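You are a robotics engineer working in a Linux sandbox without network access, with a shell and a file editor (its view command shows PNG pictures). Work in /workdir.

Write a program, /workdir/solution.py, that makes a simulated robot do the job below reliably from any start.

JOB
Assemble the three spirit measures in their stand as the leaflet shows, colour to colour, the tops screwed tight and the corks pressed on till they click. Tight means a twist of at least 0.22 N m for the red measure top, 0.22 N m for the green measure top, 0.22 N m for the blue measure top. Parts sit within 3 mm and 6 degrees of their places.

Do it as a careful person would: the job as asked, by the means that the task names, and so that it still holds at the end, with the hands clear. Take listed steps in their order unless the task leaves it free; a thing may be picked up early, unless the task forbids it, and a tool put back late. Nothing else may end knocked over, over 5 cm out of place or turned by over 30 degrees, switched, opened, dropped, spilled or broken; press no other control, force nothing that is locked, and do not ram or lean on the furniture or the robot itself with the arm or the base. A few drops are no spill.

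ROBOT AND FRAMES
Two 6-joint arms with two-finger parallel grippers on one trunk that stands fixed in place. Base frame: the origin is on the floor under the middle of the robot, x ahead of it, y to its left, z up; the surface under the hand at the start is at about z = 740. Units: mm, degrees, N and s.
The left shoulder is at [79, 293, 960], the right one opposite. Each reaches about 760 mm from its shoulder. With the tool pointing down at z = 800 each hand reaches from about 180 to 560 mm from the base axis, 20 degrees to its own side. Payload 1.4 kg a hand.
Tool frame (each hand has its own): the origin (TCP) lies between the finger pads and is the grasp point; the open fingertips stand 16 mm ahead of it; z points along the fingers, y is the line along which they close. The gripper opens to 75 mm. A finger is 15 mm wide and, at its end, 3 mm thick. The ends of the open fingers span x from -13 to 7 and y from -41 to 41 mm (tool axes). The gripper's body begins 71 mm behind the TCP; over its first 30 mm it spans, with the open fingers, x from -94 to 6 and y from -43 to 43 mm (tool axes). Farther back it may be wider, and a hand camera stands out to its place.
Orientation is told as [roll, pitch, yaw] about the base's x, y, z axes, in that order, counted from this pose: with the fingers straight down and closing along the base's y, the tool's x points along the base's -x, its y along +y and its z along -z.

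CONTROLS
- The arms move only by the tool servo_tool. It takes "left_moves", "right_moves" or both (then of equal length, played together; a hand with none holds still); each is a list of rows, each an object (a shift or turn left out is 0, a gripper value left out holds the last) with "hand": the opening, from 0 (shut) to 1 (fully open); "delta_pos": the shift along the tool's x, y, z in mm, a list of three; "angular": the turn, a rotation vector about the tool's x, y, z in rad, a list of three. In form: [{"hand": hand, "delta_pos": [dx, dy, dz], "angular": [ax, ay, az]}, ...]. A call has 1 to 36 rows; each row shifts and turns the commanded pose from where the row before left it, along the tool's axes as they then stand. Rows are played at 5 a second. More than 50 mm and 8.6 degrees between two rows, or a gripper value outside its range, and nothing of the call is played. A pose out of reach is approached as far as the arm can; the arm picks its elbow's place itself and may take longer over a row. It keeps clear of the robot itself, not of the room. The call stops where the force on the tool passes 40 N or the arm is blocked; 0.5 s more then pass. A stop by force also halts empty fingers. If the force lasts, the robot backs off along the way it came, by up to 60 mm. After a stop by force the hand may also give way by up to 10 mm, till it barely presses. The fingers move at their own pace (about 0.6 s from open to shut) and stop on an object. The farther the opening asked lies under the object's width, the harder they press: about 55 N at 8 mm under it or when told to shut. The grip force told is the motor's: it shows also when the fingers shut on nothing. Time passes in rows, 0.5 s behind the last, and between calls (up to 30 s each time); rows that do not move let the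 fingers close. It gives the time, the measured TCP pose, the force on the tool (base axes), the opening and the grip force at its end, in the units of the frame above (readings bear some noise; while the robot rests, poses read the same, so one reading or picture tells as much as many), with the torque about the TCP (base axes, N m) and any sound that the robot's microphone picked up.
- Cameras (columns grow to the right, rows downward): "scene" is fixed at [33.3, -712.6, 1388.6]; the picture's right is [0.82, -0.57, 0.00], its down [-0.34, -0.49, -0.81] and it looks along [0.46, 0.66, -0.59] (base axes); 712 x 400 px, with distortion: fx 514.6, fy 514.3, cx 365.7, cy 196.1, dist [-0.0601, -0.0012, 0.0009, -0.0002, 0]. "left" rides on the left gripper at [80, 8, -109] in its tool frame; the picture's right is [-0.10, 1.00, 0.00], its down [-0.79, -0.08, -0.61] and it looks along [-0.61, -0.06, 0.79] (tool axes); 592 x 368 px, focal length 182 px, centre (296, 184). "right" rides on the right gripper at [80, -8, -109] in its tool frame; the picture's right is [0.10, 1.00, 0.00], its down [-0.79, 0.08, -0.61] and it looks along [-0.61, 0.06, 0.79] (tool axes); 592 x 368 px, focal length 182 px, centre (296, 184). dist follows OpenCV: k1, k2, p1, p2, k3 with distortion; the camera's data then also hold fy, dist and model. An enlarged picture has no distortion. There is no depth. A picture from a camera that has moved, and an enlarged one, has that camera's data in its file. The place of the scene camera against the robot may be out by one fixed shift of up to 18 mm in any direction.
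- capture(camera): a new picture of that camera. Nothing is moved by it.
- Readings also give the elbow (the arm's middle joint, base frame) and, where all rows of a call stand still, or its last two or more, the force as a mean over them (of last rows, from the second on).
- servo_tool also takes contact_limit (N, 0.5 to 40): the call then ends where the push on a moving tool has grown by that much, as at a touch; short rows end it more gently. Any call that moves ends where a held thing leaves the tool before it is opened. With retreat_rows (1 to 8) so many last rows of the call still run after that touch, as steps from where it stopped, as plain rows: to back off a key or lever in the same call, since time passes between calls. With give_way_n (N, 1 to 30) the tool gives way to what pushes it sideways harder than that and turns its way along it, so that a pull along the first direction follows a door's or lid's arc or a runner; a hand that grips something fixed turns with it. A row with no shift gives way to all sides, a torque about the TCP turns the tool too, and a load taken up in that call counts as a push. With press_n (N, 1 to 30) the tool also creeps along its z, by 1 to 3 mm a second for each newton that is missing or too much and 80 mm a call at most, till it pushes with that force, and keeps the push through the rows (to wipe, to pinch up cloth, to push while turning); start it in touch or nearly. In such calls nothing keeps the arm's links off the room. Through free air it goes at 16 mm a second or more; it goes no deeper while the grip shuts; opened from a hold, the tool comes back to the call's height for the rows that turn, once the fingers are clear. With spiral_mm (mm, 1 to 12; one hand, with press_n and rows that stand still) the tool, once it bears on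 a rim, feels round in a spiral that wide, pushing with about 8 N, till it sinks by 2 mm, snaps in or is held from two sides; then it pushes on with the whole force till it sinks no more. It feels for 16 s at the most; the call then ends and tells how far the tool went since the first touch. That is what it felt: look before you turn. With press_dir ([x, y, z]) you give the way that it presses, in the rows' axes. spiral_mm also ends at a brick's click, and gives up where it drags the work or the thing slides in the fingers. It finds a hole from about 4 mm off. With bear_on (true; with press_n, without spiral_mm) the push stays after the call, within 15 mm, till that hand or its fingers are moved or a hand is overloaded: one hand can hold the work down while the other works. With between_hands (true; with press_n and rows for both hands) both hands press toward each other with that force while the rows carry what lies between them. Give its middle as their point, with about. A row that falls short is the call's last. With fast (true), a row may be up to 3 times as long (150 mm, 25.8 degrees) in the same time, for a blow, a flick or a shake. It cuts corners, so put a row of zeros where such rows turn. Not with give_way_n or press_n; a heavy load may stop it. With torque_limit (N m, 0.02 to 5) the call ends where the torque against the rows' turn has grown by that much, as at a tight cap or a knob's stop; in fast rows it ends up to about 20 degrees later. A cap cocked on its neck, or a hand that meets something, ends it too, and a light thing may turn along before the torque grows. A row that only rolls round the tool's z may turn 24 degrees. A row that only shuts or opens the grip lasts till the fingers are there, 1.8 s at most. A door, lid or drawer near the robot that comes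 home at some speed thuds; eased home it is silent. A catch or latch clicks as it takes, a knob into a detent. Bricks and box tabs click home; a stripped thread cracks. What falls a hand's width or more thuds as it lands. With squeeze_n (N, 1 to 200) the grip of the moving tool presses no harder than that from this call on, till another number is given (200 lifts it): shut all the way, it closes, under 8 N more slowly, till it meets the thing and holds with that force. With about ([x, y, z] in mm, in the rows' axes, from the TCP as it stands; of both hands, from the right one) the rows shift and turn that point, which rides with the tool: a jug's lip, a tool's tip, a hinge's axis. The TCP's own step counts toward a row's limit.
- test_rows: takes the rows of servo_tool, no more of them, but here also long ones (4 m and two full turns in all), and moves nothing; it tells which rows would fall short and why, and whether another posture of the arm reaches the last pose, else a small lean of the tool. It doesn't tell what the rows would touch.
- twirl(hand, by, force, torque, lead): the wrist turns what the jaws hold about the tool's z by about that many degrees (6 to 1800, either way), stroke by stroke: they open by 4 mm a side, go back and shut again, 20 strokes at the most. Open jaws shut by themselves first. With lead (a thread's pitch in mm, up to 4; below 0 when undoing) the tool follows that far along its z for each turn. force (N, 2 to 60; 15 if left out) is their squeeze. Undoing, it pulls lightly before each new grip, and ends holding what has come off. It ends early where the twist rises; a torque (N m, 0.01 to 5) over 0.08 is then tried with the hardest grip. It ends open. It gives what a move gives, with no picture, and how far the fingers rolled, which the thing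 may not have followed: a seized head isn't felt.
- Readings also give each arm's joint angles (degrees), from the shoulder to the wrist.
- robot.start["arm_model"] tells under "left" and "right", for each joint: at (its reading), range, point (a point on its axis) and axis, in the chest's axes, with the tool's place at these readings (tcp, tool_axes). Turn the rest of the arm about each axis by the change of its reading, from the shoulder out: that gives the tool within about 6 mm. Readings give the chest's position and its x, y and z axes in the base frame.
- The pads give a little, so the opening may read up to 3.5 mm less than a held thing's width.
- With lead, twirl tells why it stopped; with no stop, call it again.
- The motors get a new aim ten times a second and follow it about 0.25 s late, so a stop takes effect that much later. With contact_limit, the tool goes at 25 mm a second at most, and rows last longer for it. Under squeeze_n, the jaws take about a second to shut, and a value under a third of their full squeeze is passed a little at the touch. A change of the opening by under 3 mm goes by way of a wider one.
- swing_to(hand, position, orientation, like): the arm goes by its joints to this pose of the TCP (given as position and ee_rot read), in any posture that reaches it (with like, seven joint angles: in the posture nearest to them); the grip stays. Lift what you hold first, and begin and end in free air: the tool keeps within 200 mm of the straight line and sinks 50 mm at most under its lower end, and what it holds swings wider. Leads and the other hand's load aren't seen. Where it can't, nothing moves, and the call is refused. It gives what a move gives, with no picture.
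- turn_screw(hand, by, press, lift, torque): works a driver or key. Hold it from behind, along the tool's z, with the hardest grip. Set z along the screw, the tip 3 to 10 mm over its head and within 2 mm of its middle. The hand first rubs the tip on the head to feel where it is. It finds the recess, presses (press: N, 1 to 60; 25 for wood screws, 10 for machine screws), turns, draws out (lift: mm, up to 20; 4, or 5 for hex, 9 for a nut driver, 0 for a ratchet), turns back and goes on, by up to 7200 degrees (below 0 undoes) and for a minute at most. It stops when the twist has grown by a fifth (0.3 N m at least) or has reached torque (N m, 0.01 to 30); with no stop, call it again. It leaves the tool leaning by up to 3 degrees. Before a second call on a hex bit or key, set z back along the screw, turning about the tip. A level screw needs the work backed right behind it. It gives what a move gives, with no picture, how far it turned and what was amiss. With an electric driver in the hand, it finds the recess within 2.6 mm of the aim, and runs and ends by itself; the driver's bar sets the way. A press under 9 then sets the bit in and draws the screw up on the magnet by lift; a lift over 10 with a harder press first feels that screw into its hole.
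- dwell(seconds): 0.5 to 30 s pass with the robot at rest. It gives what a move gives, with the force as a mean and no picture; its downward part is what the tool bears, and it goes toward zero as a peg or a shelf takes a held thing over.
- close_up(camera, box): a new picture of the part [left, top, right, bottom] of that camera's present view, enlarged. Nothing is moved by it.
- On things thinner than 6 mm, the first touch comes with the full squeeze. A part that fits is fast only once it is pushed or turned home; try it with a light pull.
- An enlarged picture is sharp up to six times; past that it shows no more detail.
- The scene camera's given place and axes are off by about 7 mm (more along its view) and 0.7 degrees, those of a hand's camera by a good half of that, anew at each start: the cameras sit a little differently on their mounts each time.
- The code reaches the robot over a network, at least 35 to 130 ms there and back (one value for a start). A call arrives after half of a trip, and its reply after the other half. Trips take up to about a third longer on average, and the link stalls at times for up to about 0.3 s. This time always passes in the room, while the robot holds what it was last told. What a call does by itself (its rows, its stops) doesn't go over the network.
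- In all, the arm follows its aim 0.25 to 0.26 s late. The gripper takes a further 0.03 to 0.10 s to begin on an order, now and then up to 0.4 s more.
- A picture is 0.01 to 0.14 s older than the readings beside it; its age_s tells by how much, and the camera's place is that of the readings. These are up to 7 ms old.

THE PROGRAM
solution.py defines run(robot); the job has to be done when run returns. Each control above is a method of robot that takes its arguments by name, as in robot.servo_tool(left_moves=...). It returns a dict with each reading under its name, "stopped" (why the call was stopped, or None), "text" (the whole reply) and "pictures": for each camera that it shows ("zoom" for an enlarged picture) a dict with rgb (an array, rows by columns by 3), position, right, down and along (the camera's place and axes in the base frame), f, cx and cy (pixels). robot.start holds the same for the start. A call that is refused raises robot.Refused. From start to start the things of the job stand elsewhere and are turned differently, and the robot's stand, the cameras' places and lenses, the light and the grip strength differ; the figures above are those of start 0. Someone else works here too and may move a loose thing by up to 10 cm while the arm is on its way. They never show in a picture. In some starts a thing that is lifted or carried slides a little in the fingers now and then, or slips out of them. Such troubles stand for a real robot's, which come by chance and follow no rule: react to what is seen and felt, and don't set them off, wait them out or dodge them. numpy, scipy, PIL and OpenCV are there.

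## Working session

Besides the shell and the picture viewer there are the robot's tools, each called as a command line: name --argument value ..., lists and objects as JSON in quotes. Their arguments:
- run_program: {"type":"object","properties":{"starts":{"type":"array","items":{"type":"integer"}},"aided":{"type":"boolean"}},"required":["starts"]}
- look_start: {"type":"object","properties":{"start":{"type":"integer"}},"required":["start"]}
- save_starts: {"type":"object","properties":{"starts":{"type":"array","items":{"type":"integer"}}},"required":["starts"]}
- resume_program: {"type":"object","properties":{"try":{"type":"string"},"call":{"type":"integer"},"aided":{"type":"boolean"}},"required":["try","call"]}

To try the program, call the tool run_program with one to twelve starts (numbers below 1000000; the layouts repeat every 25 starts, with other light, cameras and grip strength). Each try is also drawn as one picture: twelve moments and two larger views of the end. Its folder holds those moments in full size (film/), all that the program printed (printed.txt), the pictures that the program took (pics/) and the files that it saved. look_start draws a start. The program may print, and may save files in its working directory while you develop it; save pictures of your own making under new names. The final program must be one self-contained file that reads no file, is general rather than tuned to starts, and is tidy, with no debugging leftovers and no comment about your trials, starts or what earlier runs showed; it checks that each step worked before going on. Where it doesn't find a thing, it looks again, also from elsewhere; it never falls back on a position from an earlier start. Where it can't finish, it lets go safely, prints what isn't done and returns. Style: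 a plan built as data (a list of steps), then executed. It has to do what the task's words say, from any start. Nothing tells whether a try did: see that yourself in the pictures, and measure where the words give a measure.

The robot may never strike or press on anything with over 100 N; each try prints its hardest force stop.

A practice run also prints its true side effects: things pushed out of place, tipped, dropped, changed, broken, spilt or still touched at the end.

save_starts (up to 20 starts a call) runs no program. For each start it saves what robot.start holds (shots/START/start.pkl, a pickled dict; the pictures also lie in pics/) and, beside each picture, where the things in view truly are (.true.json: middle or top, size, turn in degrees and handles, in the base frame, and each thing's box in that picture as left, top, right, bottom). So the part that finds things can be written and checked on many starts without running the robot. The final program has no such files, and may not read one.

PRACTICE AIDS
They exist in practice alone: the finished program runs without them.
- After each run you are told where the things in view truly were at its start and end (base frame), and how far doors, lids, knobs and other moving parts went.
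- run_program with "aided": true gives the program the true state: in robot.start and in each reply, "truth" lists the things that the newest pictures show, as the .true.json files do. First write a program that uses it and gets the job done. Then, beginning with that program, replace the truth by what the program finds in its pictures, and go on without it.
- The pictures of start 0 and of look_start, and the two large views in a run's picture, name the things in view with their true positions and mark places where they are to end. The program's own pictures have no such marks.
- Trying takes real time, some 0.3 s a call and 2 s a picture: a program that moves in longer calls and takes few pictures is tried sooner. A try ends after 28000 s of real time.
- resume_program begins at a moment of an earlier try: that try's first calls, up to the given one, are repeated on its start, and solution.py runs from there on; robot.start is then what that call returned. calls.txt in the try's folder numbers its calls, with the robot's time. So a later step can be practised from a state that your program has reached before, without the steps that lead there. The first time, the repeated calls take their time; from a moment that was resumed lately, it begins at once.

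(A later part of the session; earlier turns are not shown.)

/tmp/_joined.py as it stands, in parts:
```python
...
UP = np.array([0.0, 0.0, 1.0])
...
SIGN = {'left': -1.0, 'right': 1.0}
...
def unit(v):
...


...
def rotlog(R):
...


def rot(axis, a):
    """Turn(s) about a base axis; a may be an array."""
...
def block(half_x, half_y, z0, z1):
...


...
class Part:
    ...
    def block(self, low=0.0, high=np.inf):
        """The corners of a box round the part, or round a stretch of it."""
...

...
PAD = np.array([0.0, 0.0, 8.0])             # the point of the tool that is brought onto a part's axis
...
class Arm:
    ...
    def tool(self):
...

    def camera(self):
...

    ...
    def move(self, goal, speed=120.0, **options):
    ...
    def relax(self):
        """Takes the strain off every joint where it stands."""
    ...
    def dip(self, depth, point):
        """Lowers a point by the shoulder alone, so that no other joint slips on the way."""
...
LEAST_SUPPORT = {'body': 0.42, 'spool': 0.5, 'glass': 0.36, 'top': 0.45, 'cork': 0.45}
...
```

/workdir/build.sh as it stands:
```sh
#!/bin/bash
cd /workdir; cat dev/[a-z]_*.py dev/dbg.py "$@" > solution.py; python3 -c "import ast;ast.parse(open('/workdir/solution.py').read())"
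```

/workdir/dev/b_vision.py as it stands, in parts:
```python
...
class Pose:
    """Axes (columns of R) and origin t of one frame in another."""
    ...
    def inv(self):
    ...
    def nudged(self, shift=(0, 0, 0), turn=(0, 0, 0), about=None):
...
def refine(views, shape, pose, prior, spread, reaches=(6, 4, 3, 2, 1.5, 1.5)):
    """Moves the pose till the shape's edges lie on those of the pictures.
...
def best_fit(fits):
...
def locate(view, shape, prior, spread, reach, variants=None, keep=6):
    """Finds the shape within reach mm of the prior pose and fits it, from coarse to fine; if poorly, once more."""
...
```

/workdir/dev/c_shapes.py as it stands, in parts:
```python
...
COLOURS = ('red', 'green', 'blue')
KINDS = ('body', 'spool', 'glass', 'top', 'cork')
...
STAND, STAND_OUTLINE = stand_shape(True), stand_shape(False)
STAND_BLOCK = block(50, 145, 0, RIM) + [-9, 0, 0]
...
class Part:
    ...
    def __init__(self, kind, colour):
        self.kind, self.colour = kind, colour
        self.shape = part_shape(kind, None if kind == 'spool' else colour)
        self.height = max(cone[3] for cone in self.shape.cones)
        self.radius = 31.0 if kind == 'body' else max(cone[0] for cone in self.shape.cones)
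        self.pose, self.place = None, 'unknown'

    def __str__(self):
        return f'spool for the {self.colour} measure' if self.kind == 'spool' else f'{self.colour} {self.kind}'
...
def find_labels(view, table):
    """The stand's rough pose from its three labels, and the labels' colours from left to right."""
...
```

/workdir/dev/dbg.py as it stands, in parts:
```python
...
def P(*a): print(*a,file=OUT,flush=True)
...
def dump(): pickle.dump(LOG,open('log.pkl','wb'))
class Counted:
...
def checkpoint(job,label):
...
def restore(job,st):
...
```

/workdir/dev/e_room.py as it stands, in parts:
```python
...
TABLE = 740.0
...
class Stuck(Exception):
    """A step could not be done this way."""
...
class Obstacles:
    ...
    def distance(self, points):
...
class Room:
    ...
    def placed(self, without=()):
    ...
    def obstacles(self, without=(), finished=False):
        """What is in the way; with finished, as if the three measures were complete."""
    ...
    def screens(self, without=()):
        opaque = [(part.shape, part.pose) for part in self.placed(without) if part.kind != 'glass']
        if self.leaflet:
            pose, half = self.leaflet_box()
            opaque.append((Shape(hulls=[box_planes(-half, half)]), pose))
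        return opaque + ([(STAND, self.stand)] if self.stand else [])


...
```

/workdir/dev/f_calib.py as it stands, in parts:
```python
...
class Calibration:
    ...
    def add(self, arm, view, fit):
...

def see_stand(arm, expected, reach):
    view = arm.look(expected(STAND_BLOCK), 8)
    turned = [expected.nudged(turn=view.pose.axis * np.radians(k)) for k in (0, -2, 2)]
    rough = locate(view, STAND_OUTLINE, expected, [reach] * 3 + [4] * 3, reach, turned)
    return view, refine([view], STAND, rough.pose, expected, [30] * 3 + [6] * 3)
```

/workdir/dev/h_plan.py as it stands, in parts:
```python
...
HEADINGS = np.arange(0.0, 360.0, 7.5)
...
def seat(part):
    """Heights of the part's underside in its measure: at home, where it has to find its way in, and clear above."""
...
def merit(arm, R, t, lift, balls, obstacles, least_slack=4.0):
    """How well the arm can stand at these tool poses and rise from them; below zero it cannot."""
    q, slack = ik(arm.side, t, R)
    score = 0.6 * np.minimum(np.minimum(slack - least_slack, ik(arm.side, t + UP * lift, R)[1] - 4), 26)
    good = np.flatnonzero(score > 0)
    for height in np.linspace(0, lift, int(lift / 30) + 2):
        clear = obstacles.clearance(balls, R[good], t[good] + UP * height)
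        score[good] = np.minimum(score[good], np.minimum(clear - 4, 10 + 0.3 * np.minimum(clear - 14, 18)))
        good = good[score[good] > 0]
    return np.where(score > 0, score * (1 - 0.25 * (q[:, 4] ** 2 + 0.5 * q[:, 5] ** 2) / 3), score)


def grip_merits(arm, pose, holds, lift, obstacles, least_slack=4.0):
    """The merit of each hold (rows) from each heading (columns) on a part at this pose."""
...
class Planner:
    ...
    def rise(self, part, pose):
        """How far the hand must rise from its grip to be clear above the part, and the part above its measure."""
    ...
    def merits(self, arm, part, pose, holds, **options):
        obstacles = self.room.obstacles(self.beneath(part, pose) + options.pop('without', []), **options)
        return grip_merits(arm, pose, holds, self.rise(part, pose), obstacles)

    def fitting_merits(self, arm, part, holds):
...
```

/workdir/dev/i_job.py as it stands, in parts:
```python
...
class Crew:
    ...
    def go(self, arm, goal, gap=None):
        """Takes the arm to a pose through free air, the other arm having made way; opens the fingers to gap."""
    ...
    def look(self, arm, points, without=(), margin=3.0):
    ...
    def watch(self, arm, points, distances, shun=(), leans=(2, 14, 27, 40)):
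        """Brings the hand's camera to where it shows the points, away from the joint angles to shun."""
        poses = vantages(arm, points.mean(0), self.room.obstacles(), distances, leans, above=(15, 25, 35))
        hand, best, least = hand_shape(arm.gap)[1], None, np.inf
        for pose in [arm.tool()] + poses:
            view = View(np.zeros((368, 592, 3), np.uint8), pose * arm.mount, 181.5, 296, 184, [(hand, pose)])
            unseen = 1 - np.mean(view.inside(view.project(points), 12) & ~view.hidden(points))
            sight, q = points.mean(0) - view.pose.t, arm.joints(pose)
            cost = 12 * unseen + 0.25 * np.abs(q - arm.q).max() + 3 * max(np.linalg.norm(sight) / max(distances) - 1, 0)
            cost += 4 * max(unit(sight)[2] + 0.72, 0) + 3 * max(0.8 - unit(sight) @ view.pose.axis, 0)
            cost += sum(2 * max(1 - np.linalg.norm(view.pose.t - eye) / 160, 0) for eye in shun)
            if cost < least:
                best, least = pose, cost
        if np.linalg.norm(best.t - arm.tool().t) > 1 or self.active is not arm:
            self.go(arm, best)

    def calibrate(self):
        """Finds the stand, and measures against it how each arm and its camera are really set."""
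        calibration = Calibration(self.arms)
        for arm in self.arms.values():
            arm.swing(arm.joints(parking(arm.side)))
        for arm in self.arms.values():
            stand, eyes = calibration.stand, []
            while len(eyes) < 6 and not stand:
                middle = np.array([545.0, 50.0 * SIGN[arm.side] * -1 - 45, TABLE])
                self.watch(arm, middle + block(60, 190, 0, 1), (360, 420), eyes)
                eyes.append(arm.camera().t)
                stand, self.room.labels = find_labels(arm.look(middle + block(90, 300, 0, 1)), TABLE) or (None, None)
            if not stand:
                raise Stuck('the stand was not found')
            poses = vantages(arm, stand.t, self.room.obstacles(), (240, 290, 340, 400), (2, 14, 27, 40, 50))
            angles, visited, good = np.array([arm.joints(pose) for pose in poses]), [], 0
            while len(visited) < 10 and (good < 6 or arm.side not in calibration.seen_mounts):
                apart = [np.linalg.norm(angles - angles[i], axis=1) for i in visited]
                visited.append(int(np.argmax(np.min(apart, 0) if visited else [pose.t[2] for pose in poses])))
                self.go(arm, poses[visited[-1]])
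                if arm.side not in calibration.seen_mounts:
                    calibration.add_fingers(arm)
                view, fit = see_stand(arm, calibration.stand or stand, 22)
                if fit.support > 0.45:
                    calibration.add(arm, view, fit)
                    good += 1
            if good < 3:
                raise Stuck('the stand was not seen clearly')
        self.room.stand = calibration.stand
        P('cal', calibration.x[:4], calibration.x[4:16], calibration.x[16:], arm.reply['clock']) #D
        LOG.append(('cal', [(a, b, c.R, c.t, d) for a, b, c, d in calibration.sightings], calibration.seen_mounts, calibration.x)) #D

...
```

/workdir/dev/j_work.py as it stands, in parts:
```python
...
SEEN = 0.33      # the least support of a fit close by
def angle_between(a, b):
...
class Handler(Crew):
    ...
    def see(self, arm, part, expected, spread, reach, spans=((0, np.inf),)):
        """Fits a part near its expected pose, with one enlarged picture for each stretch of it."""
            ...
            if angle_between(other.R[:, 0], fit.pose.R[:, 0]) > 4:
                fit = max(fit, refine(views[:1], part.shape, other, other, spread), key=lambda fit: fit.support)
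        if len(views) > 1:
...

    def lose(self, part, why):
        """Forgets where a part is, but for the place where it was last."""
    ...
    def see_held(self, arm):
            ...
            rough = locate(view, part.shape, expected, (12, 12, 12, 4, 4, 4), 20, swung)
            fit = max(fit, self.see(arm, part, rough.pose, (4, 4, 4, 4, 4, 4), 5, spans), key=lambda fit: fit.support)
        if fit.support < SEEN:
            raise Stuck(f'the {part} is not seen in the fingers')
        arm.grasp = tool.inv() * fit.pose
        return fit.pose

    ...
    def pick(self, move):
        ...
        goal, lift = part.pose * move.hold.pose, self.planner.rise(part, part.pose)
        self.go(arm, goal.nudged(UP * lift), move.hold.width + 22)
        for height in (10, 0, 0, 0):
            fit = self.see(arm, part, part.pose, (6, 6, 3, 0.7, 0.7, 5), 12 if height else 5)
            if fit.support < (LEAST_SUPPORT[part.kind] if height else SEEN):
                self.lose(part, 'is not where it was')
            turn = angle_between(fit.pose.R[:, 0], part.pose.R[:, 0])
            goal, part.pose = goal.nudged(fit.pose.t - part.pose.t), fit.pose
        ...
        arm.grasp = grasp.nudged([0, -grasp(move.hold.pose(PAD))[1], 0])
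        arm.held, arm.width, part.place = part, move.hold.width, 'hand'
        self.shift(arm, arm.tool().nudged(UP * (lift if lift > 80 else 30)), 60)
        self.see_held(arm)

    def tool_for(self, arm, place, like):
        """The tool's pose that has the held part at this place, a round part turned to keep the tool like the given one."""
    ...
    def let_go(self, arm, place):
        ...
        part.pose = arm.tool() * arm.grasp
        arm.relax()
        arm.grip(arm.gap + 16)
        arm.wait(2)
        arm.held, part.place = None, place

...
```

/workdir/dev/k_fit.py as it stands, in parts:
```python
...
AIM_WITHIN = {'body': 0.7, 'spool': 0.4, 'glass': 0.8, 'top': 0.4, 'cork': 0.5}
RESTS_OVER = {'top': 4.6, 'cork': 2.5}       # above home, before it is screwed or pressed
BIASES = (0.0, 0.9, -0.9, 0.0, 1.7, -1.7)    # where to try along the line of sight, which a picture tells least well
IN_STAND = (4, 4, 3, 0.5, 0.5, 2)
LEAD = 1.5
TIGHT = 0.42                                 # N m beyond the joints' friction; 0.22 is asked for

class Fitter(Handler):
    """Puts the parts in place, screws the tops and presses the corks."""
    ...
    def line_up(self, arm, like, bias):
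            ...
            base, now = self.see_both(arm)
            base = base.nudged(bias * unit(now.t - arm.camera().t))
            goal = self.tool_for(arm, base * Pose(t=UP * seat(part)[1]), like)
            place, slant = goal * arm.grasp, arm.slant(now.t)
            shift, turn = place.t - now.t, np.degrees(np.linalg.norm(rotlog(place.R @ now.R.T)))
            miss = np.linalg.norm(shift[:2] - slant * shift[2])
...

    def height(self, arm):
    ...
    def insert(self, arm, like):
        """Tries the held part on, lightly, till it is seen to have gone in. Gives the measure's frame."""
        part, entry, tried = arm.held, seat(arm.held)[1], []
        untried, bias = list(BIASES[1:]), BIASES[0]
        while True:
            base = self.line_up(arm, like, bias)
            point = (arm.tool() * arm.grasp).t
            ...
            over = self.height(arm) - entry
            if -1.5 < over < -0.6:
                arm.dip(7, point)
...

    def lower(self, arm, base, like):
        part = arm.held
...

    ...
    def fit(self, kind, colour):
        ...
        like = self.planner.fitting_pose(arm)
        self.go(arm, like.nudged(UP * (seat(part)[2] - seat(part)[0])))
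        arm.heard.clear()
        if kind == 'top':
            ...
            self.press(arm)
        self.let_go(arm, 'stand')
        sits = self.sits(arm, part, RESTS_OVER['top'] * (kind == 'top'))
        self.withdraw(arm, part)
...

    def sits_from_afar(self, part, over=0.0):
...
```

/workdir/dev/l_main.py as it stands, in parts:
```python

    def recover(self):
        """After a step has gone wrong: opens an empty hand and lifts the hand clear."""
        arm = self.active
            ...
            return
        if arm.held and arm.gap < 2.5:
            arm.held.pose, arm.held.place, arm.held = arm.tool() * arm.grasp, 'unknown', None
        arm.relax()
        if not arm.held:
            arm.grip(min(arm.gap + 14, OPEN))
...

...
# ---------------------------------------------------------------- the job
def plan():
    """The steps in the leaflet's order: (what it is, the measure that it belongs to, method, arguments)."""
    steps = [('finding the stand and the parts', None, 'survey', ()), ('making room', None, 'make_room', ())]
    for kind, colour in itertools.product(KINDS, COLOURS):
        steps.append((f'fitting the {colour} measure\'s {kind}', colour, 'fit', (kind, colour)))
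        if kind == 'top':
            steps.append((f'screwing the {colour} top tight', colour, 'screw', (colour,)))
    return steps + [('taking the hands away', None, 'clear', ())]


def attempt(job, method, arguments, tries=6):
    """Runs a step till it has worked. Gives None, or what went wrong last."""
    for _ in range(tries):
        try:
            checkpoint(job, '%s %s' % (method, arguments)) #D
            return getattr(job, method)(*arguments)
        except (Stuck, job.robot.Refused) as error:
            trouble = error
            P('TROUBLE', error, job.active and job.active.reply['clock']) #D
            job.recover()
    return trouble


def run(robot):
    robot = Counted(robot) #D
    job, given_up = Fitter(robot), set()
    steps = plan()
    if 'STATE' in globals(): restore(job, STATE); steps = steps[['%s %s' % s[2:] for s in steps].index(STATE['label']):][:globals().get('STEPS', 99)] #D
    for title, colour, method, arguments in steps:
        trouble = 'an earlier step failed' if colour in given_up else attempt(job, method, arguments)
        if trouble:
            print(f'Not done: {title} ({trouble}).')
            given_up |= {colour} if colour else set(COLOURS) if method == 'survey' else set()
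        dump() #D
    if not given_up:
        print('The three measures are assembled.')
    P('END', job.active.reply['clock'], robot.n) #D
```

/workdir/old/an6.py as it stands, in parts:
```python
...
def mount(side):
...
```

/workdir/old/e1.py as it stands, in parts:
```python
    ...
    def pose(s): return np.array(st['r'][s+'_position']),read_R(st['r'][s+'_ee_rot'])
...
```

```bash
cd /workdir; python3 - <<'E'
import re
def sub(f,a,b,n=1):
    s=open('dev/'+f).read(); assert s.count(a)>=1,(f,a); open('dev/'+f,'w').write(s.replace(a,b) if n==0 else s.replace(a,b,n))
# calibration
s=open('dev/f_calib.py').read(); i=s.index('def see_stand')
open('dev/f_calib.py','w').write(s[:i]+'''def see_stand(arm, expected, margin):
    """Fits the stand, starting from where it is expected and, failing that, from where its labels are seen."""
    view, fits = arm.look(expected(STAND_BLOCK), margin), []
    for guess in (expected, (find_labels(view, TABLE) or [None])[0]):
        if guess and not any(fit.support > 0.6 for fit in fits):
            turned = [guess.nudged(turn=view.pose.axis * np.radians(k)) for k in (0, -2, 2, -4, 4)]
            rough = locate(view, STAND_OUTLINE, guess, [25] * 3 + [4] * 3, 25, turned)
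            fits.append(refine([view], STAND, rough.pose, guess, [30] * 3 + [6] * 3))
    return view, best_fit(fits)
''')
sub('i_job.py','''                view, fit = see_stand(arm, calibration.stand or stand, 22)
                if fit.support > 0.45:''','''                view, fit = see_stand(arm, calibration.stand or stand, 8 if good else 22)
                P('  stand sup %.2f' % fit.support, fit.pose.t - (calibration.stand or stand).t) #D
                if fit.support > 0.55:''')
sub('i_job.py',"while len(visited) < 10 and","while len(visited) < 12 and")
sub('i_job.py','"""Brings the hand\'s camera to where it shows the points, away from the joint angles to shun."""','"""Brings the hand\'s camera to where it shows the points, away from the places to shun."""')
sub('i_job.py',"middle = np.array([545.0, 50.0 * SIGN[arm.side] * -1 - 45, TABLE])","middle = np.array([545.0, 0.0, TABLE])")
# aim below the chamfers
sub('k_fit.py',"RESTS_OVER = {'top': 4.6, 'cork': 2.5}       # above home, before it is screwed or pressed\nBIASES = (0.0, 0.9, -0.9, 0.0, 1.7, -1.7)    #",
 "CHAMFER = {'body': 2.2, 'spool': 1.2, 'glass': 2.0, 'top': 1.2, 'cork': 1.5}      # how deep the way in is narrowest\nRESTS_OVER = {'top': 4.2, 'cork': 2.5}       # above home, before it is screwed or pressed\nBIASES = (0.0, -0.7, 0.7, 0.0, -1.4, 1.4)    #")
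sub('k_fit.py',"LEAD = 1.5\n","")
sub('k_fit.py','''            base = base.nudged(bias * unit(now.t - arm.camera().t))
            goal = self.tool_for(arm, base * Pose(t=UP * seat(part)[1]), like)
            place, slant = goal * arm.grasp, arm.slant(now.t)
''','''            base, slant = base.nudged(bias * unit(now.t - arm.camera().t)), arm.slant(now.t)
            goal = self.tool_for(arm, base * Pose(t=UP * seat(part)[1]), like).nudged(CHAMFER[part.kind] * np.r_[slant, 0])
            place = goal * arm.grasp
''')
sub('k_fit.py','''        part, entry, tried = arm.held, seat(arm.held)[1], []
        untried, bias = list(BIASES[1:]), BIASES[0]
        while True:
            base''','''        part, entry = arm.held, seat(arm.held)[1]
        inside = -0.6 if part.kind == 'body' else -1.7
        for bias in BIASES:
            base''')
s=open('dev/k_fit.py').read(); i=s.index("            if -1.5 < over < -0.6:"); j=s.index("    def lower(")
open('dev/k_fit.py','w').write(s[:i]+'''            if inside < over < -0.9:
                arm.dip(7, point)
                over = self.height(arm) - entry
            P('  DIP', part.kind, 'bias %.1f over %.1f' % (bias, over), 'IN' if over < inside else 'MISS') #D
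            if over < inside:
                return base
            arm.dip(-5, point)
        raise Stuck(f'the {part} does not go in')

'''+s[j:])
# line of sight and shunned grips
sub('h_plan.py','''    return np.where(score > 0, score * (1 - 0.25 * (q[:, 4] ** 2 + 0.5 * q[:, 5] ** 2) / 3), score)''',
'''    sight = PAD + np.outer([0.2, 0.35, 0.5, 0.65, 0.8], arm.mount.t - PAD)
    in_view = obstacles.distance(np.einsum('nij,kj->nki', R[good], sight) + t[good, None]).min(1)
    score[good] *= np.clip(0.6 + in_view / 50, 0.45, 1) * (1 - (q[good, 4] ** 2 + 0.5 * q[good, 5] ** 2) / 12)
    return score''')
sub('h_plan.py','''        return grip_merits(arm, pose, holds, self.rise(part, pose), obstacles)
''','''        merits = grip_merits(arm, pose, holds, self.rise(part, pose), obstacles)
        for tried in part.failed:
            if np.linalg.norm((tried.t - pose.t)[:2]) < 30:
                R = np.array([pose.R @ rot(2, np.radians(HEADINGS)) @ hold.pose.R for hold in holds])
                apart = np.degrees(np.arccos(np.clip(((R * tried.R).sum((2, 3)) - 1) / 2, -1, 1)))
                merits *= np.clip(0.4 + apart / 50, 0.4, 1)
        return merits
''')
sub('c_shapes.py',"        self.pose, self.place = None, 'unknown'\n","        self.pose, self.place = None, 'unknown'\n        self.failed = []      # poses of the tool in which taking or fitting it was begun and has not come off\n")
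sub('j_work.py',"        self.go(arm, goal.nudged(UP * lift), move.hold.width + 22)\n","        part.failed.append(goal)\n        self.go(arm, goal.nudged(UP * lift), move.hold.width + 22)\n")
sub('j_work.py',"        arm.held, arm.width, part.place = part, move.hold.width, 'hand'\n","        arm.held, arm.width, part.place = part, move.hold.width, 'hand'\n        part.failed.pop()\n")
sub('k_fit.py',"        self.go(arm, like.nudged(UP * (seat(part)[2] - seat(part)[0])))\n","        part.failed.append(like)\n        self.go(arm, like.nudged(UP * (seat(part)[2] - seat(part)[0])))\n")
sub('k_fit.py',"        self.let_go(arm, 'stand')\n","        part.failed.pop()\n        self.let_go(arm, 'stand')\n")
sub('j_work.py','''            if fit.support < (LEAST_SUPPORT[part.kind] if height else SEEN):
                self.lose(part, 'is not where it was')
''','''            if fit.support < (LEAST_SUPPORT[part.kind] if height else SEEN):
                self.lose(part, 'is not seen where it was')
''')
# screens: other glasses count too
sub('e_room.py','''        opaque = [(part.shape, part.pose) for part in self.placed(without) if part.kind != 'glass']
''','''        """What hides things from a camera; a glass does, but for the things that are to be seen inside it."""
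        inside = {part.colour for part in without if part.place != 'table'}
        opaque = [(part.shape, part.pose) for part in self.placed(without) if part.kind != 'glass' or part.colour not in inside]
''')
# recover and executor
sub('l_main.py','''        if arm.held and arm.gap < 2.5:
            arm.held.pose, arm.held.place, arm.held = arm.tool() * arm.grasp, 'unknown', None
        arm.relax()
''','''        arm.relax()
        if arm.held and arm.gap < max(arm.width - 9, 2.5):
            arm.held.pose, arm.held.place, arm.held = arm.tool() * arm.grasp, 'unknown', None
''')
s=open('dev/l_main.py').read(); i=s.index("def plan()")
open('dev/l_main.py','w').write(s[:i]+'''def plan():
    """The steps in the leaflet's order: (title, what it needs, what it gives, method, arguments)."""
    steps = [('finding the stand and the parts', None, 'map', 'survey', ()),
             ('fetching the parts that would be shut in', 'map', 'room', 'make_room', ())]
    last = dict.fromkeys(COLOURS, 'map')
    for kind, colour in itertools.product(KINDS, COLOURS):
        steps.append((f'fitting the {kind} of the {colour} measure', last[colour], (kind, colour), 'fit', (kind, colour)))
        last[colour] = kind, colour
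        if kind == 'top':
            steps.append((f'screwing the {colour} top tight', last[colour], ('twist', colour), 'screw', (colour,)))
            last[colour] = 'twist', colour
    steps += [(f'checking the {colour} measure', last[colour], ('check', colour), 'inspect', (colour,)) for colour in COLOURS]
    return steps + [('taking the hands away', None, 'clear', 'clear', ())]


def attempt(job, method, arguments, tries=6):
    """Runs a step till it has worked. Gives None, or what went wrong last."""
    for _ in range(tries):
        try:
            checkpoint(job, '%s %s' % (method, arguments)) #D
            return getattr(job, method)(*arguments)
        except (Stuck, job.robot.Refused) as error:
            trouble = error
            P('TROUBLE', error, job.active and job.active.reply['clock']) #D
            job.recover()
    return trouble


def run(robot):
    robot = Counted(robot) #D
    job, steps, done = Fitter(robot), plan(), {None}
    if 'STATE' in globals(): restore(job, STATE); k = ['%s %s' % s[3:] for s in steps].index(STATE['label']); done |= {s[2] for s in steps[:k]}; steps = steps[k:][:globals().get('STEPS', 99)] #D
    for title, needs, gives, method, arguments in steps:
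        trouble = attempt(job, method, arguments) if needs in done else 'an earlier step failed'
        if trouble:
            print(f'Not done: {title} ({trouble}).')
        else:
            done.add(gives)
        dump() #D
    if all(('check', colour) in done for colour in COLOURS):
        print('The three measures are assembled.')
    P('END', job.active.reply['clock'], robot.n) #D
''')
E
grep -n "def sits_from_afar" -A10 dev/k_fit.py
```

```text
157:    def sits_from_afar(self, part, over=0.0):
158-        arm, eyes = self.nearer(part.pose.t), []
159-        for _ in range(2):
160-            self.watch(arm, part.pose(part.block()), (170, 210), eyes, (14, 27, 40))
161-            eyes.append(arm.camera().t)
162-            if self.sits(arm, part, over):
163-                return True
164-        return False
165-
166-    def see_top(self, arm, top):
167-        """Notes where the top stands; gives the gap between it and its glass."""
```

```bash
cd /workdir; python3 - <<'E'
def sub(f,a,b,n=1):
    s=open('dev/'+f).read(); assert s.count(a)>=1,(f,a); open('dev/'+f,'w').write(s.replace(a,b,n))
sub('l_main.py','''
    def recover(self):''','''
    def inspect(self, colour):
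        """Looks once more whether a measure stands in its pocket with its cork on."""
        for kind in ('body', 'cork'):
            if not self.sits_from_afar(self.room.parts[kind, colour]):
                raise Stuck(f'the {colour} {kind} is not seen in its place')

    def recover(self):''')
sub('k_fit.py',"self.watch(arm, part.pose(part.block()), (170, 210), eyes, (14, 27, 40))","self.watch(arm, part.pose(part.block(0, 50)), (190, 230), eyes, (14, 27, 40))")
# do not keep a poor fit as the grasp
sub('j_work.py',"        if fit.support < SEEN:\n            raise Stuck(f'the {part} is not seen in the fingers')","        if fit.support < 0.4:\n            raise Stuck(f'the {part} is not seen in the fingers')")
sub('j_work.py',"""            fit = max(fit, self.see(arm, part, rough.pose, (4, 4, 4, 4, 4, 4), 5, spans), key=lambda fit: fit.support)
""","""            fit = best_fit([fit, self.see(arm, part, rough.pose, (4, 4, 4, 4, 4, 4), 5, spans)])
""")
sub('j_work.py',"fit = max(fit, refine(views[:1], part.shape, other, other, spread), key=lambda fit: fit.support)","fit = best_fit([fit, refine(views[:1], part.shape, other, other, spread)])")
sub('j_work.py',"""        arm.grasp = tool.inv() * fit.pose
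""","""        moved = (tool * arm.grasp).inv() * fit.pose #D
        if np.linalg.norm(moved.t) > 2.5 or angle_between(moved.axis, UP) > 3: P('  SLID', part, moved.t, np.degrees(rotlog(moved.R)), arm.reply['clock']) #D
        arm.grasp = tool.inv() * fit.pose
""")
E
./build.sh; python3 lint.py; python3 plantest.py 0,1,2,9 | cut -c1-330
```

```text
undefined STATE run
undefined STATE run
0 y-140 !*bgR38:15 rbL40:13 gbL46:6 *bbL30:15 bbR16:15 rsR28:13 gsR40:13 bsR46:8 rgR28:15 ggR22:15 bgR22:15 rtR28:12 [r35 82] gtR22:13 [r26 82] btR22:13 [r22 82] rcR46:7 gcR28:12 bcR22:14 13s
1 y-86 !*gsL38:9 !*bcR38:14 rbL34:14 gbL46:12 bbR22:15 rsR34:14 gsR28:14 bsR34:14 rgL34:12 ggR28:15 *bgL61:8 bgR28:15 rtR34:13 [l45 82] gtR28:13 [r35 82] btR22:13 [r30 82] rcR40:13 gcR28:15 bcR28:15 14s
2 y8 rbL46:12 gbL28:15 bbR28:15 rsL34:14 gsL28:14 bsL46:12 rgL28:15 ggL34:15 bgL46:13 rtR46:11 [l26 82] gtR34:13 [l40 82] btR28:13 [r30 82] rcL28:15 gcR34:14 bcR40:13 7s
9 y36 !*bsL38:10 rbL22:15 gbL34:14 bbR34:14 rsL22:14 gsL34:14 bsR34:14 rgL22:15 ggL34:15 bgL46:13 rtR46:5 [l26 82] gtL46:11 [l40 82] *btR51:9 btR34:13 [r40 82] rcL28:15 gcR40:13 bcR34:14 12s
```

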